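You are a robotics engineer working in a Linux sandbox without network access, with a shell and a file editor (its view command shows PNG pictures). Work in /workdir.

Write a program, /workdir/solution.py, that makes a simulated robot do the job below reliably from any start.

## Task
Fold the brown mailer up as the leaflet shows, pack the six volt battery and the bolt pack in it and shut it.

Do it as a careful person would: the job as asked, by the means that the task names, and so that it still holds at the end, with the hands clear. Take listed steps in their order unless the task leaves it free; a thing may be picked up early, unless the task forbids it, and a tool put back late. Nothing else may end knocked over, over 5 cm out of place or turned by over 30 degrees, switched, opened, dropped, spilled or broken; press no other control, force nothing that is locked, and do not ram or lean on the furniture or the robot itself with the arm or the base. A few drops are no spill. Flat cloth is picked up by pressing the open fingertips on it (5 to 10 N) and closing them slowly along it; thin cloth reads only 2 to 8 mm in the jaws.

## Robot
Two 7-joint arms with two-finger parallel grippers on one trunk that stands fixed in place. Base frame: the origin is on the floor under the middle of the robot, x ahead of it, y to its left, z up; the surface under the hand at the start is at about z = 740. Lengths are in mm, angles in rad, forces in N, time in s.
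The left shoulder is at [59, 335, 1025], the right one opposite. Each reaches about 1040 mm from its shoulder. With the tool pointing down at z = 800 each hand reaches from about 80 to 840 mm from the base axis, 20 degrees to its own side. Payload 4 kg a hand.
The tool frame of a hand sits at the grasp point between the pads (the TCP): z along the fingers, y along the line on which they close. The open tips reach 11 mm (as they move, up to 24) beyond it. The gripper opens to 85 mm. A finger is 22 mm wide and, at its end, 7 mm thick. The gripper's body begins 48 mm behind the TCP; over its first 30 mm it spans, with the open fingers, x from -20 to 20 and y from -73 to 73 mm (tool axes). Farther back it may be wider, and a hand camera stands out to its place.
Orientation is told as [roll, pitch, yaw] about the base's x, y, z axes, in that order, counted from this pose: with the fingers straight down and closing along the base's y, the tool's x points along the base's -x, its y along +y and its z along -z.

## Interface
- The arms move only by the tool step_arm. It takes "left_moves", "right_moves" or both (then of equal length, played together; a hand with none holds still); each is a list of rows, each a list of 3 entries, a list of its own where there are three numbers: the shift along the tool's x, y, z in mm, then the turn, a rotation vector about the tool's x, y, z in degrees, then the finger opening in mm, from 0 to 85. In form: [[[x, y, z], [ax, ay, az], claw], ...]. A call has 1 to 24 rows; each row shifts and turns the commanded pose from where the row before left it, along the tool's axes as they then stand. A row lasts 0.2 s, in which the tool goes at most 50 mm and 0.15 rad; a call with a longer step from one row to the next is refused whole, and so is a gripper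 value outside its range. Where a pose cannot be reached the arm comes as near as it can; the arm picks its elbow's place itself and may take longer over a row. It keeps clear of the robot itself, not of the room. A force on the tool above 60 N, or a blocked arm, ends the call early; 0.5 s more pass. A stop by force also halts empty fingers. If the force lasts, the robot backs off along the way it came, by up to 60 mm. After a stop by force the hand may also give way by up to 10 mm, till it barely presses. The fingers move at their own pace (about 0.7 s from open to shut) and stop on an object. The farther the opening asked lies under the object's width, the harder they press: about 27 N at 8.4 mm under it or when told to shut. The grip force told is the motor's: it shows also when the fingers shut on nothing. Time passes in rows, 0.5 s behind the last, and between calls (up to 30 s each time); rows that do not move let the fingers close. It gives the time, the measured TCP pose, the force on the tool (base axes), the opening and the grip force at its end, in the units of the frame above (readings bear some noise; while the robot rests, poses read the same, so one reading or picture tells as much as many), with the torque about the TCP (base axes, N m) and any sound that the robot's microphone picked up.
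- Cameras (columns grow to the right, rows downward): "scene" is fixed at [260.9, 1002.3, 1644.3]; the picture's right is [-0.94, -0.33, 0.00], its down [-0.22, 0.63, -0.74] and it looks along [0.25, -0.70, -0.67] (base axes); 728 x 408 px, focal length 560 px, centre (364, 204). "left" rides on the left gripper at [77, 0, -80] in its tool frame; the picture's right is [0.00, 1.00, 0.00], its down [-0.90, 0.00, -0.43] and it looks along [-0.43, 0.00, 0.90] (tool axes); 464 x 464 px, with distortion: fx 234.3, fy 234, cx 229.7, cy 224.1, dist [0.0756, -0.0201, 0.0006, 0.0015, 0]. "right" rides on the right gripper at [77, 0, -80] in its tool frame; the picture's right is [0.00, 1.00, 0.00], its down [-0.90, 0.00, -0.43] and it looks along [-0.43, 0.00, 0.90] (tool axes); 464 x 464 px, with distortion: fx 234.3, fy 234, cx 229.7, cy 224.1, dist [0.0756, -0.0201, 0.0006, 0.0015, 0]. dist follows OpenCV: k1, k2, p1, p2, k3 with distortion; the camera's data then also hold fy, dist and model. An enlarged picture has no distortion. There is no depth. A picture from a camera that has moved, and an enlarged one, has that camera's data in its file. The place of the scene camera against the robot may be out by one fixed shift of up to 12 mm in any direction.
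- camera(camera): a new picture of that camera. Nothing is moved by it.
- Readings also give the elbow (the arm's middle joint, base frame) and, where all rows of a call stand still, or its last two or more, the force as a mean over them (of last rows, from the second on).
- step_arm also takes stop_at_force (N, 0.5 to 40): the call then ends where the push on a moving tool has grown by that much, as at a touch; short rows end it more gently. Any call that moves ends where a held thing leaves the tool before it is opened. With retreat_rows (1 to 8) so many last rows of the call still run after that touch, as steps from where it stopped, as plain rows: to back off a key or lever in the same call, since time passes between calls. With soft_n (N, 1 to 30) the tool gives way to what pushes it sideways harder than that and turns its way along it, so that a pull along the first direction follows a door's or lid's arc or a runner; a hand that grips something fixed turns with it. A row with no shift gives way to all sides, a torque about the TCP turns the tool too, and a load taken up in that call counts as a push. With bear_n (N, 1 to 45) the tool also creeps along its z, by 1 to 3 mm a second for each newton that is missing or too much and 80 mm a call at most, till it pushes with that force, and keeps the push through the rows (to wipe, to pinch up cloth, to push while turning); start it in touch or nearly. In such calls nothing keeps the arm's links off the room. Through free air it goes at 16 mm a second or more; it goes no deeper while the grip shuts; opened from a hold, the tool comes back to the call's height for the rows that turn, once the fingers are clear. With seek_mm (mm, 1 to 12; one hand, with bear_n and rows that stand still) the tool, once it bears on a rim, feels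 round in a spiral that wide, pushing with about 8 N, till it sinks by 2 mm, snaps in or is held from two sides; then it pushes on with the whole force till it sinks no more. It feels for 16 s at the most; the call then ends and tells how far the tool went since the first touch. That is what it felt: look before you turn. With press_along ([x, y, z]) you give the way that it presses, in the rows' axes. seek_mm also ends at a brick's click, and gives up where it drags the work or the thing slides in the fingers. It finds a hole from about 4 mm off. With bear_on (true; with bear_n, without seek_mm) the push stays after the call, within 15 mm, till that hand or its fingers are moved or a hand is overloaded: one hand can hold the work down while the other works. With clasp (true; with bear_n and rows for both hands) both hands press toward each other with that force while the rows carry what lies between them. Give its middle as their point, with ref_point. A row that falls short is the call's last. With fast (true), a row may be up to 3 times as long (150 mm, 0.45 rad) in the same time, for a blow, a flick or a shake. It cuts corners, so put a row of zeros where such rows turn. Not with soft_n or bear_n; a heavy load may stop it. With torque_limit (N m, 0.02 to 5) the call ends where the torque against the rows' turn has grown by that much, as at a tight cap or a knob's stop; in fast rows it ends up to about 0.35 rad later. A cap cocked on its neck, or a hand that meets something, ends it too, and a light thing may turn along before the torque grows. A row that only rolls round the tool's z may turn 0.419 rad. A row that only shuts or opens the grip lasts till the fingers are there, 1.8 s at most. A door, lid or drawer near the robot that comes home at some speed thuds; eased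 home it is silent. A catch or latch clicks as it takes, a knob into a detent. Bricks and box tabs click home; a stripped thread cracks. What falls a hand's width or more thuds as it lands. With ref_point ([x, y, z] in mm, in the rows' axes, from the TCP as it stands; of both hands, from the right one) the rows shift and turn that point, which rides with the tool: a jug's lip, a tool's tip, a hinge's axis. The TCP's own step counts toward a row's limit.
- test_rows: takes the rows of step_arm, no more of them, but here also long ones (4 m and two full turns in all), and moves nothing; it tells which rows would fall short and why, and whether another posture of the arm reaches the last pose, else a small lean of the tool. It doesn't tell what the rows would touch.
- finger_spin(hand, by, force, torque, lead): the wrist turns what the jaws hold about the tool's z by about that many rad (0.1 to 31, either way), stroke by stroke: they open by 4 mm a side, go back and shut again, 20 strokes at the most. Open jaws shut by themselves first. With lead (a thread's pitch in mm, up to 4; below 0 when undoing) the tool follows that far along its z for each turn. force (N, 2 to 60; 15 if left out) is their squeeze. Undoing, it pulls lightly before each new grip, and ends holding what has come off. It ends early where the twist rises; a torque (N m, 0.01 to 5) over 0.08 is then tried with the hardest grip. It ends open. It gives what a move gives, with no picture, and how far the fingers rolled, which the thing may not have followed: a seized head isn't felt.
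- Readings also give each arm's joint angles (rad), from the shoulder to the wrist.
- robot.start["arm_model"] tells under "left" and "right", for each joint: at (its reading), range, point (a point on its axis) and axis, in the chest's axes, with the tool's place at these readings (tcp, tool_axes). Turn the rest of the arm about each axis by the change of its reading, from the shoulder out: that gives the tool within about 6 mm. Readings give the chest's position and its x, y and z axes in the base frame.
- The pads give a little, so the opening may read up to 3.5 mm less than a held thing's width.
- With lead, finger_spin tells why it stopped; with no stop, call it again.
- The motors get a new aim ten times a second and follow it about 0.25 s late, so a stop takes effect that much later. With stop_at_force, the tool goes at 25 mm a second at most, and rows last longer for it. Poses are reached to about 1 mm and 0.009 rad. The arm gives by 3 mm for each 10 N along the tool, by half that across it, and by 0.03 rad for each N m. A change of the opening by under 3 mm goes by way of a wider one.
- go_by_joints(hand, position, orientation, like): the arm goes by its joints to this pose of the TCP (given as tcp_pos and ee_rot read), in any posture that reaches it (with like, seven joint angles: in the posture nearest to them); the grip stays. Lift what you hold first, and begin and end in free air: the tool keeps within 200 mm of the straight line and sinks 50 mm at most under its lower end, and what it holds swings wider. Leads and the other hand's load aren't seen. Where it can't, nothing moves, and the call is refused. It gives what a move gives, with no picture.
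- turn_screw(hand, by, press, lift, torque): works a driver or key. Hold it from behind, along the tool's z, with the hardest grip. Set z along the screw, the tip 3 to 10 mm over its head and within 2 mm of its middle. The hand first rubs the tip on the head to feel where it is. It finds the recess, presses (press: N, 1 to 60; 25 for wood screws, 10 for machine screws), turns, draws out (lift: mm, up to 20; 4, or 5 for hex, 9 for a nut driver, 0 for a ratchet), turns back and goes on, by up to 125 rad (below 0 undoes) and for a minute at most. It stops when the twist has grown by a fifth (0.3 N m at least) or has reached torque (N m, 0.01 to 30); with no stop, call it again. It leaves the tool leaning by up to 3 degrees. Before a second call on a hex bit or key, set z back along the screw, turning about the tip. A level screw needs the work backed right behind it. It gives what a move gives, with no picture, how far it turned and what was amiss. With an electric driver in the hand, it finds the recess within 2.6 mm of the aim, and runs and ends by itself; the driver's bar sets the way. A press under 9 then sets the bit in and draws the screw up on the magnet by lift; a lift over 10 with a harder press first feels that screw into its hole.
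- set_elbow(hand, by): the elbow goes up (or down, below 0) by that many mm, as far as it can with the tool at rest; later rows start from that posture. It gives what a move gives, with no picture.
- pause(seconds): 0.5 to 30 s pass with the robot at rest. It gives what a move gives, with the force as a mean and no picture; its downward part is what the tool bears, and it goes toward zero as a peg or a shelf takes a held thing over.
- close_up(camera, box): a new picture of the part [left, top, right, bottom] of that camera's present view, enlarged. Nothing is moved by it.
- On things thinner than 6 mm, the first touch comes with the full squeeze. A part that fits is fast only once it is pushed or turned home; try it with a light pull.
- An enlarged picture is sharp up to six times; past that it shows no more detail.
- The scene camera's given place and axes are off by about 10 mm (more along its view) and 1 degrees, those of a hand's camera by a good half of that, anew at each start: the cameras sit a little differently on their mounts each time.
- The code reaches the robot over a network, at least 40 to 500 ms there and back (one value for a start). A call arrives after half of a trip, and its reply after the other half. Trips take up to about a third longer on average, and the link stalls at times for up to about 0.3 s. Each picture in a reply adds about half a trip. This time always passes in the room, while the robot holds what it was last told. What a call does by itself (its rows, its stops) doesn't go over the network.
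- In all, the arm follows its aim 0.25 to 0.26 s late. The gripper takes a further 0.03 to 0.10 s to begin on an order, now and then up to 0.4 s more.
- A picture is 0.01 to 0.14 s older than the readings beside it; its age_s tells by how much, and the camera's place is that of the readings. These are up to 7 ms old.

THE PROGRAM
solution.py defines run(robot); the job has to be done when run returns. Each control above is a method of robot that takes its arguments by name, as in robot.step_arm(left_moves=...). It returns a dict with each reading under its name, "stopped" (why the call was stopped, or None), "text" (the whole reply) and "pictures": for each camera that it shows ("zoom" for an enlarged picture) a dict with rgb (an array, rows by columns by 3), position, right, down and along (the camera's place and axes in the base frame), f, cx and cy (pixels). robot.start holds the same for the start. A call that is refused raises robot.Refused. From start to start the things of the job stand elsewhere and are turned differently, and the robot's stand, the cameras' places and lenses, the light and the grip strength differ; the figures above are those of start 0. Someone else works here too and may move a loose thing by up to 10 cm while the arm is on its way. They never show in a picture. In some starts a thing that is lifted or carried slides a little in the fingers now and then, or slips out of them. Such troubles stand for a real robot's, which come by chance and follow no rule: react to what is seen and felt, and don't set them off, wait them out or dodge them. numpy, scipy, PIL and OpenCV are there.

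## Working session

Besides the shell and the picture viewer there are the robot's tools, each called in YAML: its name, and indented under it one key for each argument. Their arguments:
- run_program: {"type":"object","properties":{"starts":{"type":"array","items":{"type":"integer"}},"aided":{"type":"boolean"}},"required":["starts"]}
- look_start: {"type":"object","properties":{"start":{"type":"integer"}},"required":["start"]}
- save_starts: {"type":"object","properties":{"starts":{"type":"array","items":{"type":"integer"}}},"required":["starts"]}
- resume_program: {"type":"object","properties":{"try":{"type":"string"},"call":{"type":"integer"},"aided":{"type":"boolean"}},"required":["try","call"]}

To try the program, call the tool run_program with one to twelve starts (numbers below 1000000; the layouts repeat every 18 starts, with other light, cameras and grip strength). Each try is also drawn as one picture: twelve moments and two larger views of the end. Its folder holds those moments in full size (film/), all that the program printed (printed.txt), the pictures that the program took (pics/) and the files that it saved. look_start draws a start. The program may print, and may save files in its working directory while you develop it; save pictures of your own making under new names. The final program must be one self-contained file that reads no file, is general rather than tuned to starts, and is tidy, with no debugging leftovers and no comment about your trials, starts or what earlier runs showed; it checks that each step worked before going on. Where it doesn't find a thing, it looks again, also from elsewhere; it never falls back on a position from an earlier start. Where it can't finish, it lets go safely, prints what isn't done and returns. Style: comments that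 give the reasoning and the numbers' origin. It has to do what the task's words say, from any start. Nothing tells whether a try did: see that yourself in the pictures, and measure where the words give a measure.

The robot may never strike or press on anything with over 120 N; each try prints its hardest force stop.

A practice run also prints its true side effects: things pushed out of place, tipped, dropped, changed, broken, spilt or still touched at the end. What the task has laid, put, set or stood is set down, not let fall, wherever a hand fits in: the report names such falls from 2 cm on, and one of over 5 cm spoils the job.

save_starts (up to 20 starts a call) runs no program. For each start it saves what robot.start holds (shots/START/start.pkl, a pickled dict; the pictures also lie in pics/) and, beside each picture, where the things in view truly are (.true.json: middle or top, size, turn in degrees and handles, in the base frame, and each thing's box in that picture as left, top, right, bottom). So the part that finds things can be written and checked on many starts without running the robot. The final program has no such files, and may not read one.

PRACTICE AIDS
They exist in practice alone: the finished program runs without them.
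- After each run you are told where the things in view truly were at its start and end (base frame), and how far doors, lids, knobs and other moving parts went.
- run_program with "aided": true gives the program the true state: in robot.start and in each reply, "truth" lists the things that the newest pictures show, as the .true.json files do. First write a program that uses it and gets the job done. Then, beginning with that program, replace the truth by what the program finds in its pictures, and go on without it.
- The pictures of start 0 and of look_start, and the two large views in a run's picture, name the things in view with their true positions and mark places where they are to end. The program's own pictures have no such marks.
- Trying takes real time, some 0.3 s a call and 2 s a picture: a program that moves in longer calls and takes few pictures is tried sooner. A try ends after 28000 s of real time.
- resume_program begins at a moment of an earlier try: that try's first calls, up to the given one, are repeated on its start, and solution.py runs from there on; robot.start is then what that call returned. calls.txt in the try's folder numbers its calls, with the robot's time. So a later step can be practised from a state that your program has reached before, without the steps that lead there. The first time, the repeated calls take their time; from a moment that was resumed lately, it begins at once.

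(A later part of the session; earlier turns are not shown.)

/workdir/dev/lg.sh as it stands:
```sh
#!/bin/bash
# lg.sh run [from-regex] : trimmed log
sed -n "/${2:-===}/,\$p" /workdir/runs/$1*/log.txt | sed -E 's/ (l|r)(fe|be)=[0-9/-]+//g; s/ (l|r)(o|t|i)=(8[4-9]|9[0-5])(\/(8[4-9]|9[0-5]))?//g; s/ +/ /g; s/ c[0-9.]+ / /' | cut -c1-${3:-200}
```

```bash
cd /workdir; cat src/c_vision.py; cat dev/hooks.py
```

```text
# ----------------------------------------------------------------------------
# The things, as convex solids. Sizes are measured on close-ups of them.
# ----------------------------------------------------------------------------

def rectangle(x0, x1, y0, y1):
    return [(x0, y0), (x1, y0), (x1, y1), (x0, y1)]


def prism(outline, z0, z1):
    return np.array([(x, y, z) for z in (z0, z1) for x, y in outline], float)


def blank_panels():
    """name: (parent, point on the crease, its axis, outline), in the flat blank.

    x runs along the box, y from the front wall to the lid; a panel that comes
    in pairs is named with the sign of its x. The card is 3 thick and bends
    about its middle."""
    ear = [(90, 56.5), (136.5, 56.5), (140.3, 60), (140.3, 103), (116, 118), (90, 119.5)]
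    wing = [(83, 125), (95, 127.5), (110, 136), (125, 150), (141.5, 170), (141.5, 199), (83, 220)]
    tuck = [(78, 227), (78, 266), (76.3, 274.4), (71.6, 281.6), (64.4, 286.3), (56, 288)]
    panels = {
        "base": (None, 0, X, rectangle(-93.3, 93.3, -54, 54)),
        "front": ("base", -54 * Y, -X, rectangle(-90, 90, -122, -54)),
        "back": ("base", 54 * Y, X, rectangle(-90, 90, 54, 122)),
        "lid": ("back", 122 * Y, X, rectangle(-83, 83, 122, 227)),
        "tuck": ("lid", 227 * Y, X, tuck + [(-x, y) for x, y in tuck[::-1]])}
    for s in (-1, 1):
        for name, parent, crease, outline in (
                ("front ear", "front", 90, [(x, -y) for x, y in ear]),
                ("back ear", "back", 90, ear),
                ("wing", "lid", 82, wing),
                ("outer", "base", 93.3, rectangle(93.3, 161.3, -55.5, 55.5)),
                ("top", ("outer", s), 161.3, rectangle(161.3, 168.2, -53, 53)),
                ("inner", ("top", s), 168.2, [(168.2, -51), (234.3, -48.2), (234.3, 48.2), (168.2, 51)])):
            panels[name, s] = parent, s * crease * X, -s * Y, [(s * x, y) for x, y in outline]
    return {name: (parent, crease + 1.5 * Z, axis, prism(outline, 0, 3))
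            for name, (parent, crease, axis, outline) in panels.items()}


PANELS = blank_panels()


class Thing:
    """A state (x, y, yaw and more) with a shape that the pictures can be held against."""

    def __init__(self, name, colour, size=None):
        self.name, self.colour, self.size = name, colour, size
        self.state = dict.fromkeys(("x", "y", "yaw", "z", "pitch"), 0.0)

    @property
    def frame(self):
        return Frame(self.state["x"], self.state["y"], self.state["yaw"])

    def shape(self, state):
        length, width, height = self.size
        return [prism(rectangle(-length / 2, length / 2, -width / 2, width / 2), 0, height)]

    def solids(self, state):
        R = rot(Z, state["yaw"]) @ rot(Y, state["pitch"])
        return [vec(state["x"], state["y"], TABLE + state["z"]) + solid @ R.T for solid in self.shape(state)]


class Mailer(Thing):
    """Its state also holds the angle of every crease."""

    def __init__(self):
        super().__init__("mailer", "card")
        self.state.update(dict.fromkeys(PANELS, 0.0))

    def shape(self, state):
        placed, solids = {None: (np.eye(3), np.zeros(3))}, []
        for name, (parent, crease, axis, corners) in PANELS.items():
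            R, t = placed[parent]
            Q = cv2.Rodrigues(axis * np.radians(state[name]))[0]
            R, t = placed[name] = R @ Q, t + R @ (crease - Q @ crease)
            solids.append(corners @ R.T + t)
        return solids


# ----------------------------------------------------------------------------
# Seeing. Everything stands out from the table by its hue, so things are placed
# by fitting their outline to the border between the two colours.
# ----------------------------------------------------------------------------

class View:
    """One picture, rid of its distortion, with its pixels sorted by colour."""

    def __init__(self, camera, picture):
        self.camera = camera
        self.position = np.array(picture["position"], float)
        self.axes = np.array([picture[k] for k in ("right", "down", "along")], float)
        self.f = vec(picture["f"], picture.get("fy", picture["f"]))
        self.c = vec(picture["cx"], picture["cy"]) - 0.5
        rgb = np.asarray(picture["rgb"], np.float32)
        if picture.get("dist") is not None:
            K = np.array([[self.f[0], 0, self.c[0]], [0, self.f[1], self.c[1]], [0, 0, 1]])
            rgb = cv2.undistort(rgb, K, np.array(picture["dist"], float))
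        rgb = cv2.GaussianBlur(rgb, (0, 0), 0.9) + 4
        self.size = np.array(rgb.shape[1::-1])
        # Log ratios red/green and green/blue hardly change in shadow.
        self.hue = np.log(rgb[..., :2] / rgb[..., 1:])
        lit = rgb.max(axis=2) > 48          # darker than that is gripper
        if camera.table_hue is None:
            camera.table_hue = self.table_hue(lit)
        u, v = np.moveaxis(self.hue - camera.table_hue, 2, 0)
        self.table = lit & (np.hypot(u, v) < 0.075)
        # Against the table, card reads (0.3, 0.33), grey and white things (0.15, 0.1),
        # the battery (-0.7, 0.6) and the pack (0.2, 1.3). Each share is 0 on the
        # table, 1 on the thing and a half on its border.
        self.share = {"card": (u + v) / 0.63, "green": (v - u) / 0.9, "yellow": v / 0.9}
        self.mask = {"card": lit & (u + v > 0.47) & (u > 0.2) & (abs(v - 1.15 * u) < 0.17),
                     "green": lit & (v - u > 0.45) & (u < -0.12) & (v > 0.12),
                     "yellow": lit & (v > 0.7) & (u > 0) & (v > 2.3 * u)}
        self.backdrop = {colour: self.table | self.mask["card"] & (colour != "card") for colour in self.mask}
        # 1 where the colour is, -1 where it can't be, 0 where something may hide it.
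        self.evidence = {colour: np.float32(mask) - self.backdrop[colour] for colour, mask in self.mask.items()}
        self.borders = {}

    def table_hue(self, lit):
        """The coolest large patch of colour where the work lies."""
        spots = np.mgrid[350:650:8, -560:560:8, TABLE:TABLE + 1].reshape(3, -1).T
        hues = self.sample(self.hue, spots)[self.sample(lit, spots)]
        warmth = hues.sum(axis=1)
        return np.median(hues[warmth < np.percentile(warmth, 10) + 0.08], axis=0)

    def project(self, points):
        shift, turn = self.camera.error[:3], cv2.Rodrigues(np.radians(self.camera.error[3:]))[0]
        q = ((points - self.position) @ self.axes.T - shift) @ turn
        return self.c + self.f * q[..., :2] / np.maximum(q[..., 2:], 1e-3), q[..., 2]

    def at(self, image, pixels):
        """The image's values at pixels; zero outside of it."""
        inside = ((pixels > -0.5) & (pixels < self.size - 0.5)).all(axis=-1)
        u, v = np.moveaxis(np.where(inside[..., None], pixels + 0.5, 0).astype(int), -1, 0)
        return image[v, u] * inside.reshape(inside.shape + (1,) * (image.ndim - 2))

    def sample(self, image, points):
        return self.at(image, self.project(points)[0])

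    def border(self, colour):
        """Points on the colour's border with the backdrop, and their outward normals."""
        if colour not in self.borders:
            share = self.share[colour]
            inner = (share > 0.5).astype(np.uint8)
            v, u = np.nonzero(inner - cv2.erode(inner, cv2.getStructuringElement(cv2.MORPH_CROSS, (3, 3))))
            slope = np.column_stack([cv2.Sobel(share, cv2.CV_32F, dx, 1 - dx)[v, u] for dx in (1, 0)]) / 8
            steep = np.linalg.norm(slope, axis=1, keepdims=True) + 1e-6
            normals = -slope / steep
            points = np.column_stack([u, v]) + normals * np.minimum((share[v, u, None] - 0.5) / steep, 1)
            keep = (self.at(self.mask[colour], points - 3 * normals)
                    & self.at(self.backdrop[colour], points + 4 * normals))
            self.borders[colour] = points[keep], normals[keep]
        return self.borders[colour]

    def draw(self, solids):
        """The solids' silhouette, and the edges of their hulls as pairs of corner numbers."""
        pixels, depth = self.project(np.vstack(solids))
        image, edges, first = np.zeros(self.size[::-1], np.uint8), [], 0
        for solid in solids:
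            own = np.arange(first, first + len(solid))
            first += len(solid)
            if depth[own].min() > 15:
                hull = own[cv2.convexHull(pixels[own].astype(np.float32), returnPoints=False)[:, 0]]
                cv2.fillConvexPoly(image, np.round(pixels[hull] * 16).astype(np.int32), 1, shift=4)
                edges += zip(hull, np.roll(hull, -1))
        return image, np.array(edges, int).reshape(-1, 2), pixels

    def match(self, colour, solids, gate):
        """Border points within gate pixels of the silhouette, each with its edge."""
        image, edges, pixels = self.draw(solids)
        points, normals = self.border(colour)
        start, run = pixels[edges[:, 0]], pixels[edges[:, 1]] - pixels[edges[:, 0]]
        length = np.linalg.norm(run, axis=1) + 1e-9
        counts = np.minimum(length / 1.5, 600).astype(int)
        edge = np.repeat(np.arange(len(edges)), counts)
        t = (np.arange(len(edge)) - (np.cumsum(counts) - counts)[edge] + 0.5) / counts[edge]
        spots = start[edge] + run[edge] * t[:, None]
        outward = (run / length[:, None])[edge, ::-1] * (1, -1)
        free = self.at(1 - image, spots + 2.5 * outward) > 0
        if not free.any() or not len(points):
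            return points[:0], edges[:0]
        # Normals count as well, so that a point does not take an edge that faces away.
        tree = cKDTree(np.hstack([spots, 1.5 * gate * outward])[free])
        distance, nearest = tree.query(np.hstack([points, 1.5 * gate * normals]))
        near = distance < 1.3 * gate
        return points[near], edges[edge[free][nearest[near]]]

    def offsets(self, corners, points, edges):
        pixels = self.project(corners)[0]
        a, run = pixels[edges[:, 0]], pixels[edges[:, 1]] - pixels[edges[:, 0]]
        d = points - a
        return (d[:, 0] * run[:, 1] - d[:, 1] * run[:, 0]) / (np.linalg.norm(run, axis=1) + 1e-9)


class Camera:
    def __init__(self, name, spread):
        self.name, self.spread, self.table_hue = name, spread, None
        self.error = np.zeros(6)            # shift and turn on its mount, in its own axes


def fit(thing, views, spread, cameras=(), gates=(14, 10, 7, 5, 4, 3, 2.5, 2.5)):
    """Moves the entries of the thing's state named in spread until its outline lies on the border.

    spread tells how far each may be off; the cameras given have their mounting
    error fitted too. Returns how far each entry may still be off."""
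    keys = list(spread)
    prior = np.concatenate([[thing.state[k] for k in keys]] + [np.zeros(6) for _ in cameras])
    loose = np.concatenate([list(spread.values())] + [camera.spread for camera in cameras])
    p = np.concatenate([prior[:len(keys)]] + [camera.error for camera in cameras])

    def solids(p):
        thing.state.update(zip(keys, p))
        for camera, error in zip(cameras, p[len(keys):].reshape(-1, 6)):
            camera.error = error
        return thing.solids(thing.state)

    def offsets(p):
        corners = np.vstack(solids(p))
        return np.concatenate([view.offsets(corners, *pair) for view, pair in zip(views, pairs)])

    for gate in gates:
        pairs = [view.match(thing.colour, solids(p), gate) for view in views]
        r = offsets(p)
        J = np.column_stack([(offsets(p + 0.01 * e) - r) / 0.01 for e in np.eye(len(p))])
        # Neighbouring points err together, so each counts as good to 3 pixels only.
        weighted = J.T / (1 + (2.5 * r / gate) ** 2) / 3 ** 2
        covariance = np.linalg.inv(weighted @ J + np.diag(1 / loose ** 2))
        p = p - covariance @ (weighted @ r + (p - prior) / loose ** 2)
    solids(p)
    return dict(zip(keys, np.sqrt(np.diag(covariance))))


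def support(thing, views, state):
    solids = thing.solids(state)
    return sum(cv2.sumElems(view.evidence[thing.colour] * view.draw(solids)[0])[0] for view in views)


def misfit(thing, views, least=200):
    """The share of the thing's silhouette in which the backdrop shows; 1 if under least pixels of it are seen."""
    solids, right, wrong = thing.solids(thing.state), 0, 0
    for view in views:
        core = cv2.erode(view.draw(solids)[0], np.ones((5, 5), np.uint8)) > 0
        right += np.count_nonzero(core & view.mask[thing.colour])
        wrong += np.count_nonzero(core & view.backdrop[thing.colour])
    return wrong / max(right + wrong, 200) if right >= least else 1.0


def search(thing, views, xs, ys, yaws):
    """Puts the thing at the grid point where most of it falls on its colour."""
    spots = np.vstack([(solid + solid.mean(axis=0) * k) / (1 + k)
                       for solid in thing.shape(thing.state) for k in (0.2, 1.5)])
    spots = spots[::max(1, len(spots) // 150) | 1]
    places = np.array([(x, y, TABLE + thing.state["z"]) for x in xs for y in ys])
    images, best = [view.evidence[thing.colour] for view in views], -np.inf
    for yaw in yaws:
        points = places[:, None] + spots @ rot(Z, yaw).T
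        score = sum(view.sample(image, points).sum(axis=1) for view, image in zip(views, images))
        if score.max() > best:
            best = score.max()
            thing.state.update(zip(("x", "y"), places[score.argmax()]), yaw=yaw)


# ======== development hooks (never part of the final program) ========
import pickle, os, sys, time, traceback
np.set_printoptions(precision=1, suppress=True, linewidth=250)
_src = open('/workdir/dev/v1.py').read()
exec(_src[_src.index('def overlay'):_src.index("if __name__")])
_LOG = open('log.txt', 'w', buffering=1)
_S = {'n': 0, 'truth': {}, 'live': {}, 't': 0}
TRACE = []; JOB = []; VERBOSE = 1; LAST = 99
def log(*a): print(f"[{_S['n']} {_S['t']:.0f}s]", *a, file=_LOG)
def caller():
    f = sys._getframe(2)
    while f and f.f_code.co_name in ('g', 'move', 'go', 'work', 'travel', 'rise', '<listcomp>', 'look', 'traced'): f = f.f_back
    return f.f_code.co_name
class Proxy:
    def __init__(s, r): s.r = r; s.start = r.start; s.Refused = r.Refused
    def __getattr__(s, k):
        f = getattr(s.r, k)
        def g(**kw):
            r = f(**kw); _S['n'] += 1; _S['t'] = r.get('time', _S['t'])
            if r.get('pictures'):
                t = {x['name']: x for x in r.get('truth') or []}; _S['live'].update(t); _S['truth'].update(t)
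            if r.get('stopped'): log('STOP', caller(), r['stopped'][7:90])
            for l in r['text'].splitlines():
                if k not in ('camera', 'close_up') and not l.startswith(('left_', 'right_', 'chest', 'time', 'left ', 'right ', 'stopped', 'stops so')) and l != 'taken': log('TEXT', caller(), l[:200])
            if k == 'step_arm' and VERBOSE:
                log('  .', caller(), *[f"{h[0]} F{np.array(r[h+'_ft_force'])} g{r[h+'_finger_gap']} tip{local_tip(r, h)}" for h in ('left', 'right') if h + '_moves' in kw], s.trace() if TRACE and 'truth' in s.start else '')
            return r
        return g
    def trace(s):
        T = {}
        for c in ('scene', 'left', 'right'):
            T.update({x['name']: x for x in s.r.camera(camera=c).get('truth') or []}); _S['n'] += 1
            if all(tname(k) in T for k in TRACE[:2]): break
        o = '|T ' + ' '.join(f"{short(k)}={T[tname(k)]['now']:.0f}" for k in TRACE if tname(k) in T)
        try: o += f" {true_frame(T)}"
        except Exception: pass
        return o + f" t{T.get('brown mailer', {}).get('tilt')}"
def local_tip(r, h):
    R = Rotation.from_euler('xyz', r[h + '_ee_rot']).as_matrix() @ DOWN
    return JOB[0].mailer.frame.local(np.array(r[h + '_tcp_pos']) + R[:, 2] * reach(min(85, r[h + '_finger_gap'])))
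def short(k): return {'front': 'F', 'back': 'B'}.get(k, k) if isinstance(k, str) else 'lr'[k[1] > 0] + {'front ear': 'fe', 'back ear': 'be', 'wing': 'w', 'outer': 'o', 'top': 't', 'inner': 'i'}[k[0]]
def tname(k): return 'brown mailer ' + ({'front': 'front wall', 'back': 'back wall', 'lid': 'lid', 'tuck': 'tuck flap', 'base': '-'}[k] if isinstance(k, str) else NAME[k[1]] + ' ' + {'wing': 'lid wing', 'outer': 'outer wall', 'top': 'wall top', 'inner': 'inner wall'}.get(k[0], k[0]))
def report(j, tag):
    T = _S['live']; st = j.mailer.state; o = f"{tag} {j.mailer.frame.xyt}"
    if any('mailer' in k for k in T):
        try: o += f" err{wrap(j.mailer.frame.xyt - true_frame(T))} tilt{T.get('brown mailer', {}).get('tilt')}"
        except Exception: pass
    for k in PANELS:
        t = T.get(tname(k), {}).get('now')
        if abs(st[k]) > 3 or abs(t or 0) > 3: o += f" {short(k)}={st[k]:.0f}" + (f"/{t:.0f}" if t is not None else '')
    log(o)
_View = View
class View(_View):
    def __init__(s, c, p): super().__init__(c, p); s.pic = p
_views = Job.views
def views(j, thing): j.dbg = _views(j, thing); return j.dbg
Job.views = views
_hv = Job.hand_view
def hand_view(j, h): j.last_view = _hv(j, h); j.__dict__.setdefault('hv', []).append(j.last_view); del j.hv[:-3]; return j.last_view
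Job.hand_view = hand_view
def save_overlay(vs, name, things):
    ims = [cv2.resize(i, (i.shape[1] * 560 // i.shape[0], 560), interpolation=cv2.INTER_AREA) for i in overlay(vs, [v.pic for v in vs], things)]
    cv2.imwrite(f'{name}.jpg', np.hstack(ims))
_look = Job.look
def look(j, *a, **k):
    _S['live'] = {}; t0 = time.process_time(); ok = 'BAD'
    try: r = _look(j, *a, **k); ok = ''; return r
    finally:
      report(j, f"look{ok} {caller()} mf{misfit(j.mailer, j.dbg):.3f} c{time.process_time() - t0:.1f}")
      save_overlay(j.dbg, f"look{_S['n']:03d}", [j.mailer])
Job.look = look
def titem(h): return _S['live'].get({LEFT: 'six volt battery', RIGHT: 'bolt pack'}[h])
_find = Job.find
def find(j, h, *a, **k):
    _S['live'] = {}; r = _find(j, h, *a, **k); it = j.items[h]; t = titem(h)
    log('find', it.name, it.frame.xyt, t and wrap(it.frame.xyt - vec(*t['centre'][:2], t['yaw']), 180)); return r
Job.find = find
_slip = Job.slip
def slip(j, h):
    _S['live'] = {}; r = _slip(j, h); t = titem(h); F = j.mailer.frame
    log('slip', np.array(r), t and (F.local(np.array(t['centre'])) - F.local(j.tip(h)), t['tilt'])); save_overlay([j.last_view], f"slip{_S['n']:03d}", [j.items[h]]); return r
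Job.slip = slip
_li = Job.lies_inside
def lies_inside(j, h):
    r = _li(j, h); it = j.items[h]; t = _S['truth'].get({LEFT: 'six volt battery', RIGHT: 'bolt pack'}[h]); F = j.mailer.frame; v = j.hv[-3:-2]
    log('inside', r, F.local(it.frame.origin), f"{wrap(it.frame.yaw - F.yaw, 180):.0f} mf{misfit(it, v):.2f}", t and (F.local(np.array(t['centre'])), t['yaw'], t['tilt'])); save_overlay(v, f"inside{_S['n']:03d}", [it]); return r
Job.lies_inside = lies_inside
def traced(name, what):
    f = getattr(Job, name)
    def traced(j, *a):
        old = TRACE[:]; TRACE[:] = what(*a)
        try: return f(j, *a)
        finally: TRACE[:] = old
    setattr(Job, name, traced)
_complete = Job.complete
def complete(j, name, step):
    if not JOB: JOB.append(j)
    _S['stage'] = _S.get('stage', -1) + 1
    if _S['stage'] >= LAST: return False
    log(f"=== {_S['stage']} {name}")
    def logged():
        try: step()
        except Exception as e:
            log('FAILED', name, repr(e), '' if isinstance(e, Failed) else traceback.format_exc()); raise
    r = _complete(j, name, logged)
    if _S['stage'] == 0 and r:
        report(j, 'survey'); log('edge', j.far_edge, *[c.error for c in j.cameras.values()]); cv2.imwrite('free.png', j.free.astype('u1') * 255)
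    return r
Job.complete = complete
_run = run
def run(robot): _run(Proxy(robot)); log('=== end')
```

```bash
cd /workdir; dev/lg.sh 040_start0 '=== 13' 260 | head -70
```

```text
[482 705s] === 13 shutting the lid
[483 709s] . hold l F[ 0. 1.1 -0.2] g40.3 tip[-88.4 -56.9 117.3] 
[486 709s] look hold mf0.000 [481.8 -11.6 -86.7] err[0.7 0.1 0. ] tilt0 F=90/90 B=91/91 lw=99/96 rw=97/95
[487 712s] . hold l F[-0.8 -0.1 0.1] g40.3 tip[-89.7 -33.9 83.6] 
[488 714s] . pinch l F[ 0.3 -1. -0.1] g40.3 tip[-89.6 -11.8 39.6] 
[489 716s] . grip l F[1.4 0.8 2.3] g9.4 tip[-89.5 -10.9 38.1] 
[492 716s] look hold mf0.000 [482.3 -12.2 -86.2] err[0.7 0.2 0.4] tilt0 F=90/90 B=92/91 lw=99/96 rw=97
[493 719s] . bear l F[-2. 2.2 18.7] g9.4 tip[-90.1 -10.8 37.9] 
[494 724s] . lower_lid r F[1.4 0.5 0.6] g39.9 tip[198.4 11.6 217.8] 
[495 728s] . lower_lid r F[ 0.9 -0.6 0.4] g39.9 tip[168.8 56.2 209.6] 
[498 728s] look lower_lid mf0.000 [483.1 -12.7 -86.2] err[ 1.1 -0.1 0.3] tilt0 F=90/90 B=92/91 lw=99/96 rw=96/95
[499 730s] . lower_lid r F[-0.2 -0.5 -0.6] g39.9 tip[ 92.7 60.6 208.9] 
[500 732s] . pinch r F[-0.6 -0.5 0.5] g39.9 tip[ 58.6 59.6 209.8] 
[501 734s] . grip r F[-2.2 -0.8 0.1] g3.2 tip[ 56.9 59.1 209.9] 
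[502 737s] . lower_lid r F[-4. 1.2 1.2] g3.2 tip[ 56.9 18.4 171.2] 
[503 738s] . grip l F[ 0. -0.7 -0.6] g41.6 tip[-90.7 -13.3 31.1] 
[504 740s] . let_go l F[-0.2 -0.4 1.1] g41.6 tip[-91.2 -59.5 140.7] 
[505 743s] . watch l F[-0.2 1. -0.6] g60.2 tip[-262.5 -21.7 238.9] 
[508 743s] look lower_lid mf0.000 [486.5 -14.1 -86.1] err[ 0.3 -0.3 -0.1] tilt0 F=89/88 B=89/88 lid=3/4 tuck=98/93 lw=99/96 rw=98/95
[509 746s] . lower_lid r F[ 0.8 0.1 -0.1] g3.2 tip[ 57.4 -45.7 108.2] 
[512 746s] look lower_lid mf0.002 [490.8 -16. -86.2] err[-0.2 -1.2 -0.1] tilt2 F=88/88 B=90/90 lid=51/50 tuck=91/94 lw=99/96 rw=98/95
[513 750s] . lower_lid l F[-0.5 0.2 0.7] g0.0 tip[-71.8 5.9 186.5] 
[514 751s] . lower_lid l F[ 1.1 0.4 -0.4] g0.0 tip[-35. 1.1 127.1] 
[515 752s] . grip r F[-0.6 -0.3 0.5] g14.5 tip[ 54.9 -50.3 108.6] 
[516 754s] . lower_lid r F[-0.2 -0.2 0.5] g0.0 tip[184.5 -50.5 168.1] 
[518 759s] . tuck_in r F[ 0. 0. -0.1] g0.0 tip[ 41.5 -85.9 170.8] |T lid=48 tuck=55 lw=95 rw=95 F=88 B=90 [494.2 -18.2 -81.4] t0
[521 759s] look tuck_in mf0.000 [495. -18.3 -81.3] err[ 0.8 -0.1 0.1] tilt0 F=89/88 B=91/90 lid=49/48 tuck=53/55 lw=99/95 rw=98/95
[523 763s] . tuck_in r F[-2.4 -0.8 1.4] g0.0 tip[ 10.9 -53. 94.6] |T lid=52 tuck=91 lw=95 rw=95 F=88 B=90 [508. -11.2 -73.8] t0
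[526 763s] look tuck_in mf0.012 [508.7 -11.5 -73.8] err[ 0.7 -0.3 -0. ] tilt0 F=80/88 B=90/90 lid=53/52 tuck=91/91 lw=99/95 rw=98/95
[528 767s] . tuck_in l F[ 1.1 -1.1 1.3] g0.0 tip[-35.7 -8.6 109.3] r F[-2.7 -1.2 -0.3] g0.0 tip[ 11.1 -57.6 81.7] |T lid=67 tuck=75 lw=95 F=88 B=90 [524.9 -4.5 -66.9] t0
[530 768s] . tuck_in r F[ 0.3 -0.2 -0.5] g0.0 tip[ 11.1 -82.1 86.8] |T lid=66 tuck=55 lw=95 F=88 B=90 [524.9 -4.5 -66.9] t0
[533 768s] look tuck_in mf0.000 [525.1 -4.4 -66.7] err[0.1 0. 0.2] tilt0 F=89/88 B=91/90 lid=66/66 tuck=55/55 lw=99/95 rw=98
[533 768s] FAILED shutting the lid Failed('the tuck flap missed the box') 
[534 772s] . let_go l F[0.1 0.6 0.4] g0.0 tip[-80.4 -17.1 186.4] 
[535 773s] . let_go r F[ 0.5 -0.9 -0.1] g0.0 tip[ 32.1 -125.8 167.9] 
[536 775s] . inspect l F[-0.5 -0.4 0.9] g61.2 tip[-255.7 64.9 240.1] r F[-1.1 -0.5 -0.8] g60.0 tip[ 224.6 -139.2 239.9] 
[539 775s] look inspect mf0.000 [525.3 -4.5 -66.8] err[ 0.3 -0.1 0.1] tilt0 F=89/88 B=90/90 lid=37/36 tuck=54/55 lw=96/95 rw=95/95
[541 778s] . hold l F[-1.1 0.4 0.9] g39.4 tip[-89.6 -9.8 128.6] |T lid=47 tuck=55 lw=95 rw=95 F=88 B=90 [533. -22.9 -65.2] t0
[544 778s] look hold mf0.000 [533.2 -23.1 -64.8] err[ 0.2 -0.2 0.4] tilt0 F=90/88 B=91/90 lid=46/46 tuck=55/55 lw=96/95 rw=95/95
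[546 781s] . hold l F[-0.5 2.3 0.8] g39.4 tip[-90. -9.7 90.7] |T lid=70 tuck=54 lw=96 rw=95 F=88 B=91 [544.7 -39.2 -64. ] t0
[547 784s] STOP pinch in row 2 (left hand): the force on the tool changed by as much as was asked; the c
[548 784s] . pinch l F[-0.4 0.6 3.2] g39.4 tip[-89.8 -9.5 70.8] |T lid=85 tuck=45 lw=96 rw=95 F=88 B=91 [544.7 -39.2 -64. ] t0
[548 784s] FAILED shutting the lid Failed('the fingers met something on their way') 
[549 785s] . let_go l F[-0.3 0.9 0.4] g39.4 tip[-89.9 -8.8 160.8] 
[550 788s] . inspect l F[-0.1 -1.2 -0.6] g60.7 tip[-251. 74.1 239.8] r F[ 0.1 -1.7 -0.2] g60.0 tip[ 218.6 -147.1 240.3] 
[553 788s] look inspect mf0.000 [545.2 -40. -63.6] err[ 0.4 -0.4 0.3] tilt0 F=89/88 B=91/91 lid=46/46 tuck=45/45 lw=60/96 rw=89/95
[555 792s] . hold l F[ 0.8 -0.8 0.4] g39.5 tip[-92.6 -10.2 130.3] |T lid=51 tuck=45 lw=96 rw=95 F=88 B=91 [544.8 -39.8 -63.9] t0
[558 792s] look hold mf0.000 [544.9 -40.1 -63.6] err[ 0.2 -0.1 0.4] tilt0 F=89/88 B=91/91 lid=50/51 tuck=46/45 lw=75/96 rw=89/95
[560 794s] . hold l F[0. 0.5 0.8] g39.5 tip[-90.4 -9.5 90.5] |T lid=74 tuck=46 lw=96 rw=95 F=88 B=91 [544.7 -40. -63.9] t0
[561 796s] STOP pinch in row 2 (left hand): the force on the tool changed by as much as was asked; the c
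[562 796s] . pinch l F[-1.1 0.3 2.8] g39.5 tip[-89.4 -10.2 74.8] |T lid=86 tuck=41 lw=96 rw=95 F=88 B=91 [544.7 -40. -63.9] t0
[562 796s] FAILED shutting the lid Failed('the fingers met something on their way') 
[563 798s] . let_go l F[-0.5 0.2 0.1] g39.5 tip[-89. -11. 164.] 
[564 800s] . inspect l F[-1.2 -0.2 -1. ] g60.8 tip[-252. 79.6 239. ] r F[0. 0.7 0.7] g60.0 tip[ 215.4 -151.7 239.9] 
[567 800s] look inspect mf0.000 [545.1 -40. -63.5] err[ 0.5 -0.2 0.3] tilt0 F=89/88 B=91/91 lid=49/49 tuck=44/44 lw=75/96 rw=85/95
[569 804s] . hold l F[-0.1 0.3 0.4] g39.6 tip[-89.2 -9.2 130.5] |T lid=50 tuck=44 lw=96 rw=95 F=88 B=91 [544.6 -39.8 -63.8] t0
[572 804s] look hold mf0.000 [544.8 -40. -63.5] err[ 0.2 -0.2 0.3] tilt0 F=89/88 B=91/91 lid=50/50 tuck=44/44 lw=78/96 rw=85/95
[574 807s] . hold l F[ 0.2 -0.4 1.8] g39.6 tip[-89.4 -9.7 91. ] |T lid=74 tuck=45 lw=95 rw=95 F=88 B=91 [544.6 -39.8 -63.8] t0
[575 809s] STOP pinch in row 2 (left hand): the force on the tool changed by as much as was asked; the c
[576 809s] . pinch l F[-0.2 0.1 2. ] g39.6 tip[-90.2 -10.5 75.2] |T lid=86 tuck=42 lw=95 rw=95 F=88 B=91 [544.6 -39.8 -63.8] t0
[576 809s] FAILED shutting the lid Failed('the fingers met something on their way') 
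[577 811s] . let_go l F[-0.9 -0.6 -0.7] g39.6 tip[-90.3 -9.3 163.7] 
[578 813s] . inspect l F[ 0.1 -0.6 -0.4] g60.8 tip[-252.7 78.8 240.6] r F[ 0.6 -0.7 0.5] g60.0 tip[ 214.7 -151.4 240. ] 
[581 813s] look inspect mf0.000 [545.1 -40. -63.4] err[ 0.5 -0.2 0.4] tilt0 F=89/88 B=91/91 lid=50/51 tuck=44/44 lw=78/95 rw=80/95
[583 817s] . hold l F[ 0.1 -0.5 -0.4] g40.8 tip[-88.6 -10.6 128.9] |T lid=51 tuck=44 lw=95 rw=95 F=88 B=91 [544.6 -39.8 -63.8] t0
[586 817s] look hold mf0.000 [544.7 -40. -63.5] err[ 0.2 -0.1 0.4] tilt0 F=90/88 B=91/91 lid=51/51 tuck=44/44 lw=78/95 rw=80/95
[588 819s] . hold l F[ 1. -0.3 1. ] g40.8 tip[-90.2 -9.8 91.1] |T lid=74 tuck=45 lw=95 rw=95 F=88 B=91 [544.5 -39.9 -63.9] t0
[589 821s] STOP pinch in row 2 (left hand): the force on the tool changed by as much as was asked; the c
[590 821s] . pinch l F[0.1 0.2 3.7] g40.8 tip[-90. -9.7 75.1] |T lid=86 tuck=42 lw=95 rw=95 F=88 B=91 [544.5 -39.9 -63.9] t0
[590 821s] FAILED shutting the lid Failed('the fingers met something on their way') 
```

```bash
cd /workdir; sed -n '/def lower_lid/,/def steps/p;/def shut/,/def steps/p' src_v1/d_job.py | head -5; grep -n "def " src_v1/d_job.py | tail -20; sed -n '/# ---- the lid/,$p' src_v1/d_job.py | head -120
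```

```text
    def lower_lid(self):
        """Bends the tuck flap by its end and lowers the lid with it."""
        self.travel({RIGHT: self.at(shifted(tuck_pinch(0, 0, 45), 110 * X))})
        self.work(RIGHT, tuck_pinch(0, 0, 45))
        self.grip(RIGHT, 0)
401:    def hold_front(self, hand):
409:    def let_go(self, hand, opening=40):
414:    def watch(self, hand):
417:    def face_front(self):
429:    def fold_ears(self, hand):
442:    def fold_all_ears(self):
449:    def right_back_wall(self, hand):
456:    def raise_side(self, hand):
470:    def lock_side(self, hand):
494:    def hold_side(self, hand, lean):
501:    def fold_left_side(self):
506:    def fold_right_side(self):
520:    def slip(self, hand):
529:    def pack(self, hand):
538:        def carried(point, R):
565:    def fold_wing(self, hand):
579:    def fold_wings(self):
586:    def lower_lid(self):
600:    def shut(self):
626:    def steps(self):
    # ---- the lid ----

    def fold_wing(self, hand):
        way = [behind_flap(vec(82, y, 115), 1, angle, 38, rot(X, front) @ rot(Y, out) @ UPRIGHT)
               for angle, out, front, y in WING_WAY]
        self.hold_side(-hand, 30)
        self.bear(-hand, 20)
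        self.look()
        self.work(hand, (vec(215, 0, 170), way[0][1], 0), backed(way[0], 70), way[0])
        self.work(hand, *way, step=20)
        self.pause(4)
        self.work(hand, (vec(25, 20, way[-1][0][2] + 5), way[-1][1], 0), (vec(20, -50, 220), UPRIGHT, 0))
        self.mailer.state["wing", hand] = 92
        self.watch(hand)
        self.look((("wing", hand), range(0, 130, 8)))

    def fold_wings(self):
        self.fold_wing(LEFT)
        self.let_go(RIGHT)
        self.watch(RIGHT)
        self.look()
        self.fold_wing(RIGHT)

    def lower_lid(self):
        """Bends the tuck flap by its end and lowers the lid with it."""
        self.travel({RIGHT: self.at(shifted(tuck_pinch(0, 0, 45), 110 * X))})
        self.work(RIGHT, tuck_pinch(0, 0, 45))
        self.grip(RIGHT, 0)
        self.work(RIGHT, *[tuck_pinch(0, a) for a in np.linspace(0, 96, 13)])
        self.let_go(LEFT)
        self.watch(LEFT)
        self.mailer.state.update(tuck=92)
        self.look(("tuck", range(60, 110, 5)))
        self.work(RIGHT, *[tuck_pinch(a, 96) for a in np.linspace(0, 50, 8)])
        self.mailer.state.update(lid=50)
        self.look(("lid", range(30, 70, 5)))

    def shut(self):
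        self.travel({LEFT: self.at(backed(behind_lid(50), 70), LEFT)})
        self.work(LEFT, behind_lid(50))
        self.grip(RIGHT, 14)
        self.go(RIGHT, backed(self.aim[RIGHT], 60), shifted(backed(self.aim[RIGHT], 130, 0), 40 * Z))
        self.travel({RIGHT: self.at(shifted(behind_tuck(52, 30, 40), vec(60, -20, 40)))})
        self.work(LEFT, behind_lid(52))
        self.mailer.state.update(lid=52, tuck=60)
        self.look(("tuck", range(30, 100, 5)), ("lid", range(40, 65, 5)))
        self.work(RIGHT, *[behind_tuck(52, t, r) for t, r in ((30, 40), (50, 40), (70, 42), (85, 44), (100, 48), (113, 51))], step=12)
        self.mailer.state.update(tuck=112)
        self.look(("tuck", range(80, 125, 5)), ("lid", range(40, 65, 5)))
        self.work(LEFT, *[behind_lid(a) for a in (56, 60, 64, 68)], step=8)
        self.go(RIGHT, backed(self.aim[RIGHT], 50))
        self.mailer.state.update(lid=68, tuck=105)
        self.look(("tuck", range(80, 125, 5)), ("lid", range(55, 80, 5)))
        for a in (73, 78, 82, 86, 90):
            self.work(LEFT, behind_lid(a), step=8)
        self.bear(LEFT, 10, rows=6)
        self.pause(3)
        self.rise(LEFT, 5)
        self.rise(LEFT, 100)
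        self.travel({h: self.at(WATCH, h) for h in NAME})
        self.mailer.state.update(lid=90, tuck=90)
        self.look(("lid", range(40, 95, 5)), ("tuck", range(40, 120, 5)))

    def steps(self):
        return [("finding the things", self.survey),
                ("making room", self.make_room),
                ("laying the blank ready", self.lay_blank_across),
                ("folding the front wall", self.fold_front),
                ("folding the back wall", self.fold_back),
                ("turning the mailer", self.face_front),
                ("folding the ears", self.fold_all_ears),
                ("folding the left side", self.fold_left_side),
                ("folding the right side", self.fold_right_side),
                ("packing the battery", lambda: self.pack(LEFT)),
                ("packing the bolt pack", lambda: self.pack(RIGHT)),
                ("folding the lid's wings", self.fold_wings),
                ("lowering the lid", self.lower_lid),
                ("shutting the lid", self.shut)]
```

```bash
cd /workdir; ls -t dev tmp | head -80; grep -ln "astride" dev/* src_v1/* runs/037*/* 2>/dev/null; ls runs/037_start4 | head -50
```

```text
dev:
sum.sh
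x.py
mk.sh
hooks.py
lg.sh
v1.py
r.py
s1.py
lib.py
chk.py
mos.py
e4.py
rect.py
e3.py
e2.py
grid.py
e1.py

tmp:
log.txt
c.py
a.png
t.py
g.png
r.py
t1.py
rect.png
sc2.png
sc1.png
sc0.png
dev/r.py
dev/s1.py
src_v1/d_job.py
runs/037_start17/solution.py
runs/037_start4/solution.py
runs/037_start5/solution.py
calls.txt
film
film.png
free.png
log.txt
look040.jpg
look051.jpg
look062.jpg
look066.jpg
look075.jpg
look082.jpg
look089.jpg
look103.jpg
look107.jpg
look116.jpg
look120.jpg
look127.jpg
look139.jpg
look148.jpg
look162.jpg
look173.jpg
look199.jpg
look205.jpg
look213.jpg
look240.jpg
look252.jpg
look262.jpg
look274.jpg
look284.jpg
look291.jpg
look299.jpg
look305.jpg
look312.jpg
look320.jpg
look331.jpg
look335.jpg
look342.jpg
look347.jpg
look357.jpg
look366.jpg
pics
printed.txt
solution.py
stage0.pkl
stage1.pkl
stage10.pkl
stage11.pkl
stage12.pkl
stage13.pkl
stage14.pkl
```

```bash
cd /workdir; for s in 4 5; do echo "#### $s"; dev/lg.sh 037_start$s '=== 13' 260 | head -50; done; cat tmp/c.py | head -80; cat dev/chk.py
```

```text
#### 4
[335 639s] === 13 shutting the lid
[336 644s] l F[-0.5 -0.6 -0.3] g70.0
[337 645s] l F[-2.1 0. 6. ] g59.8
[338 646s] r F[ 1. -0.3 -1.7] g14.0
[339 648s] r F[ 1. 0.3 -0.6] g0.0
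[342 648s] look shut mf0.000 u0.2 [501.4 -2.7 -90.6] err[-0.6 0.6 -0. ] tilt0 F=89/87 B=91/91 lid=56/55 tuck=82/80 lw=102/93 rw=92/92
[343 655s] r F[-0.1 -0.4 -0.1] g0.0
[344 657s] r F[ 3.3 -1.2 0.3] g0.0
[347 657s] look shut mf0.000 u0.2 [500.4 -1.2 -94.2] err[-0.3 0.8 -0.1] tilt0 F=88/87 B=91/91 lid=56/55 tuck=83/82 lw=101/93 rw=92/92
[348 659s] l F[-3.5 -0.3 1.2] g54.9
[349 661s] l F[-3.7 -0.2 2.7] g51.5
[350 662s] l F[-3.3 1.1 2.3] g47.9
[351 663s] l F[-3.4 0.5 1.7] g47.9
[352 664s] l F[-2.5 0.7 1.8] g47.9
[353 665s] l F[-2.1 0. 2.5] g47.9
[354 667s] l F[-2. 0. 2.1] g50.9
[357 667s] look shut mf0.001 u0.2 [500.9 -0.1 -95.4] err[-0.4 0.9 0.3] tilt0 F=87/86 B=91/91 lid=72/71 tuck=117/104 lw=101/93 rw=92/92
[358 671s] l F[ 0.2 -0.3 3.8] g78.4
[359 673s] l F[ 4.2 -0.1 9.1] g80.0
[360 676s] r F[-0.6 0.6 -0.1] g0.0
[362 687s] l F[-0.6 0.1 -0.3] g78.5
[363 690s] l F[0.2 0.5 0.9] g60.5 r F[ 0.3 -0.7 -0.9] g59.9
[366 690s] look shut mf0.000 u0.2 [484.4 4.1 -94.3] err[-0.6 1.1 -0.1] tilt0 F=86 B=91 lid=107 tuck=78 lw=101/93 rw=92/92
[366 690s] === end 14
#### 5
[338 522s] === 13 shutting the lid
[339 526s] l F[-0.6 -0.9 -0.1] g70.4
[340 528s] l F[-0.1 -0.4 0.7] g59.6
[341 528s] r F[1.1 0. 0. ] g13.8
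[342 530s] r F[ 0.8 0.8 -0.4] g0.0
[345 530s] look shut mf0.000 u0.1 [440.7 11. -87.8] err[-1.3 1. -0.1] tilt0 F=89/88 B=90/91 lid=51/50 tuck=85/84 lw=94/93 rw=97/97
[346 535s] r F[-0.7 0.3 0. ] g0.0
[347 536s] r F[0.4 0.6 1. ] g0.0
[350 536s] look shut mf0.000 u0.2 [439.5 13.9 -91.3] err[-0.3 0.8 -0.1] tilt0 F=89/88 B=91/91 lid=50/49 tuck=87/87 lw=94/93 rw=97/97
[351 539s] l F[-2.2 -2.5 1.5] g55.6
[352 540s] l F[-3.3 -1.5 2.2] g51.5
[353 541s] l F[-1.5 -1.3 2.7] g46.4
[354 542s] l F[-1.5 -0.2 2.9] g48.2
[355 543s] l F[-2.9 -0.9 2.4] g48.2
[356 544s] l F[1.2 0.3 1.9] g50.7
[357 545s] l F[1.6 1. 3.8] g52.3
[360 545s] look shut mf0.000 u0.2 [439.1 15.9 -92.2] err[0.1 1.6 0.2] tilt0 F=89/87 B=91/91 lid=65/65 tuck=115/109 lw=94/93 rw=97/96
[361 548s] l F[2. 1.1 7.2] g80.2
[362 550s] l F[ 5.1 -0.3 12.9] g82.0
[363 553s] r F[-0.4 1.2 0.2] g0.0
[365 562s] STOP go rise in row 2 (left hand): the held thing left the tool; the comman
[365 562s] l F[0.7 0.4 2.9] g83.9
[366 564s] l F[-0.2 -1. -0.1] g78.4
[367 566s] l F[-0.4 0.3 -1. ] g60.3 r F[ 0.2 -0.1 -1.1] g60.6
[370 566s] look shut mf0.000 u0.2 [422.1 19.9 -92. ] err[-0.9 1.2 -0.3] tilt0 F=89 B=92 lid=51 tuck=65 lw=94/93 rw=97/96
[370 566s] === end 14
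import sys; sys.path.insert(0,'/workdir/dev')
import chk
exec(''.join(open(f'/workdir/src/{n}.py').read() for n in('a_geo','b_arms','c_vision','d_poses')))
np.set_printoptions(precision=1,suppress=True)
I=Frame(0,0,0)
def loc(p,s=1):
    q=I.pose(p,s); return q[0]-TABLE*Z,q[1],q[2]
base=dict(F=90,B=90,lfe=90,rfe=90,lbe=90,rbe=90,low=90,row=90,lwt=90,rwt=90,liw=90,riw=90,llw=92,rlw=92)
#---
for lid,t,r in((50,55,50),(50,75,48),(50,95,46),(50,113,44),(56,113,42),(61,112,37),(66,110,30)):
    a=dict(base,lid=lid,tuck=t); L=loc(behind_lid(lid),-1); R=loc(behind_tuck(lid,t,r))
    print(lid,t,R[0]+24*R[1][:,2],on_tuck(lid,t,61),'| R',chk.check(R,a,8,L),'| L',chk.check(L,a,8))
print(chk.check(loc(behind_lid(50),-1),dict(base,lid=50,tuck=96),8,loc(tuck_pinch(50,96))))
print(chk.check(loc(touching(vec(18,-55,60),vec(0,1,-1),FROM_FRONT)),dict(base,lid=90,tuck=90),8,loc(behind_lid(90),-1)))
print(chk.check(loc(tuck_pinch(51,65,36)),dict(base,lid=51,tuck=65),8))
print(chk.check(loc(tuck_pinch(0,0,36)),dict(base,lid=0,tuck=0),8))
import sys; sys.path.insert(0,'/workdir/dev')
from lib import *
from scipy.spatial import cKDTree
def grid_box(x0,x1,y0,y1,z0,z1,st=4):
    g=[np.linspace(a,b,max(2,int(abs(b-a)/st)+1)) for a,b in((x0,x1),(y0,y1),(z0,z1))]
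    P=np.stack(np.meshgrid(*g,indexing='ij'),-1); m=np.ones(P.shape[:3],bool); m[1:-1,1:-1,1:-1]=False
    return P[m]
def caps(a,b,r,w):
    o=[]
    for t in np.linspace(0,1,10):
        c=a+(b-a)*t
        for q in np.linspace(0,2*np.pi,10,endpoint=False):
            for x in np.linspace(-w,w,7): o.append((x,c[0]+r*np.cos(q),c[1]+r*np.sin(q)))
    return np.array(o)
_G={}
def gripper(g):
    g=round(g)
    if g in _G: return _G[g]
    e=ext(g); F=A(g/2+7.8,e-44.5); Q=F+A(18,-6.5); S=A(12.7,-77); D=A(30.6,-83.5); K=D+(Q-(S+A(17.9,-6.5)))*0
    ph=np.radians(39-46*g/85); K=D+31.7*A(np.cos(ph),np.sin(ph))
    parts={}
    for s in(1,-1):
        m=A(1,s,1); n='+' if s>0 else '-'
        parts['pad'+n]=grid_box(-11,11,g/2,g/2+7.5,e-37.5,e,2.5)*m
        parts['link'+n]=np.r_[caps(F,Q,6,13.5),caps(Q,K,6,13.5),caps(D,K,8,13.5),caps(S,F,6,19.5)]*m
    parts['palm']=grid_box(-20,20,-25,25,-78,-48)
    parts['body']=grid_box(-38,38,-42,42,-200,-72,6)
    parts['block']=grid_box(-53,-30,-22,22,-100,-65)
    parts['cam']=grid_box(62,92,-14,14,-97,-66)
    parts['vis']=grid_box(30,79,-42,42,-150,-115,6)
    parts['wrist']=grid_box(-42,42,-42,42,-350,-200,10)
    _G[g]=parts; return parts
def panels(a):
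    """name -> (polygon in flat frame, 4x4)"""
    def hinge(T,p,ax,d):
        H=np.eye(4); Q=rax(ax,d); p=A(p[0],p[1],1.5); H[:3,:3]=Q; H[:3,3]=p-Q@p; return T@H
    I=np.eye(4); o={}; rect=lambda x0,x1,y0,y1:[(x0,y0),(x1,y0),(x1,y1),(x0,y1)]
    o['base']=(rect(-93.3,93.3,-54,54),I)
    TF=hinge(I,(0,-54),(-1,0,0),a.get('F',0)); TB=hinge(I,(0,54),(1,0,0),a.get('B',0))
    TL=hinge(TB,(0,122),(1,0,0),a.get('lid',0)); TT=hinge(TL,(0,227),(1,0,0),a.get('tuck',0))
    o['F']=(rect(-90,90,-122,-54),TF); o['B']=(rect(-90,90,54,122),TB); o['lid']=(rect(-83,83,122,227),TL)
    o['tuck']=([(-78,227),(78,227),(78,266),(71.6,281.6),(56,288),(-56,288),(-71.6,281.6),(-78,266)],TT)
    ear=[(90,56.5),(136.5,56.5),(140.3,60),(140.3,103),(116,118),(90,119.5)]
    wing=[(83,125),(95,127.5),(110,136),(125,150),(141.5,170),(141.5,199),(83,220)]
    for s,n in((1,'r'),(-1,'l')):
        ax=(0,-s,0); M=lambda P,k=1:[(s*x,k*y) for x,y in P]
        o[n+'fe']=(M(ear,-1),hinge(TF,(s*90,0),ax,a.get(n+'fe',0))); o[n+'be']=(M(ear),hinge(TB,(s*90,0),ax,a.get(n+'be',0)))
        o[n+'lw']=(M(wing),hinge(TL,(s*82,0),ax,a.get(n+'lw',0)))
        T1=hinge(I,(s*93.3,0),ax,a.get(n+'ow',0)); T2=hinge(T1,(s*161.3,0),ax,a.get(n+'wt',0)); T3=hinge(T2,(s*168.2,0),ax,a.get(n+'iw',0))
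        o[n+'ow']=(M(rect(93.3,161.3,-55.5,55.5)),T1); o[n+'wt']=(M(rect(161.3,168.2,-53,53)),T2); o[n+'iw']=(M([(168.2,-51),(234.3,-48.2),(234.3,48.2),(168.2,51)]),T3)
    return o
def sd(P,poly,T):
    q=(P-T[:3,3])@T[:3,:3]; V=np.array(poly,float); E=np.roll(V,-1,0)-V
    d=q[:,None,:2]-V; t=np.clip((d*E).sum(-1)/(E*E).sum(-1),0,1); dd=np.linalg.norm(d-t[...,None]*E,axis=-1).min(1)
    y=q[:,1:2]; c=((V[:,1]>y)!=(V[:,1]+E[:,1]>y))&(q[:,:1]<V[:,0]+(y-V[:,1])*E[:,0]/np.where(E[:,1]==0,1e-9,E[:,1]))
    dd=np.where(c.sum(1)%2==1,0,dd); dz=np.maximum(abs(q[:,2]-1.5)-1.5,0)
    return np.hypot(dd,dz)
def check(pose,a,lim=8,other=None):
    p,R,g=pose; out={}
    G={k:v@R.T+p for k,v in gripper(g).items()}
    for n,(poly,T) in panels(a).items():
        for k,P in G.items():
            d=sd(P,poly,T).min()
            if d<lim: out[f'{k}/{n}']=round(d,1)
    for k,P in G.items():
        if P[:,2].min()<lim: out[k+'/table']=round(P[:,2].min(),1)
    if other:
        O=np.concatenate(list(gripper(other[2]).values()))@other[1].T+other[0]
        out['other']=round(cKDTree(O).query(np.concatenate(list(G.values())))[0].min())
    return ' '.join(f'{k}={v}' for k,v in out.items())
def hand(az,lean,cam):
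    """hand leaning toward azimuth az (deg, where the wrist is), camera toward azimuth cam"""
    t=np.radians(lean); back=rz(az)@A(np.sin(t),0,np.cos(t)); return tool(-back,rz(cam)@A(1,0,0))
def corner_on(c,n,R,g=0,z=None):
    """closed tip face placed so that its corner farthest along n is in the plane through c"""
    cs=[R@A(x,y,0) for x in(-11,11) for y in(-7.5,7.5)]; k=max(k@n for k in cs)
    return c-n*k-R[:,2]*24,R,g
```

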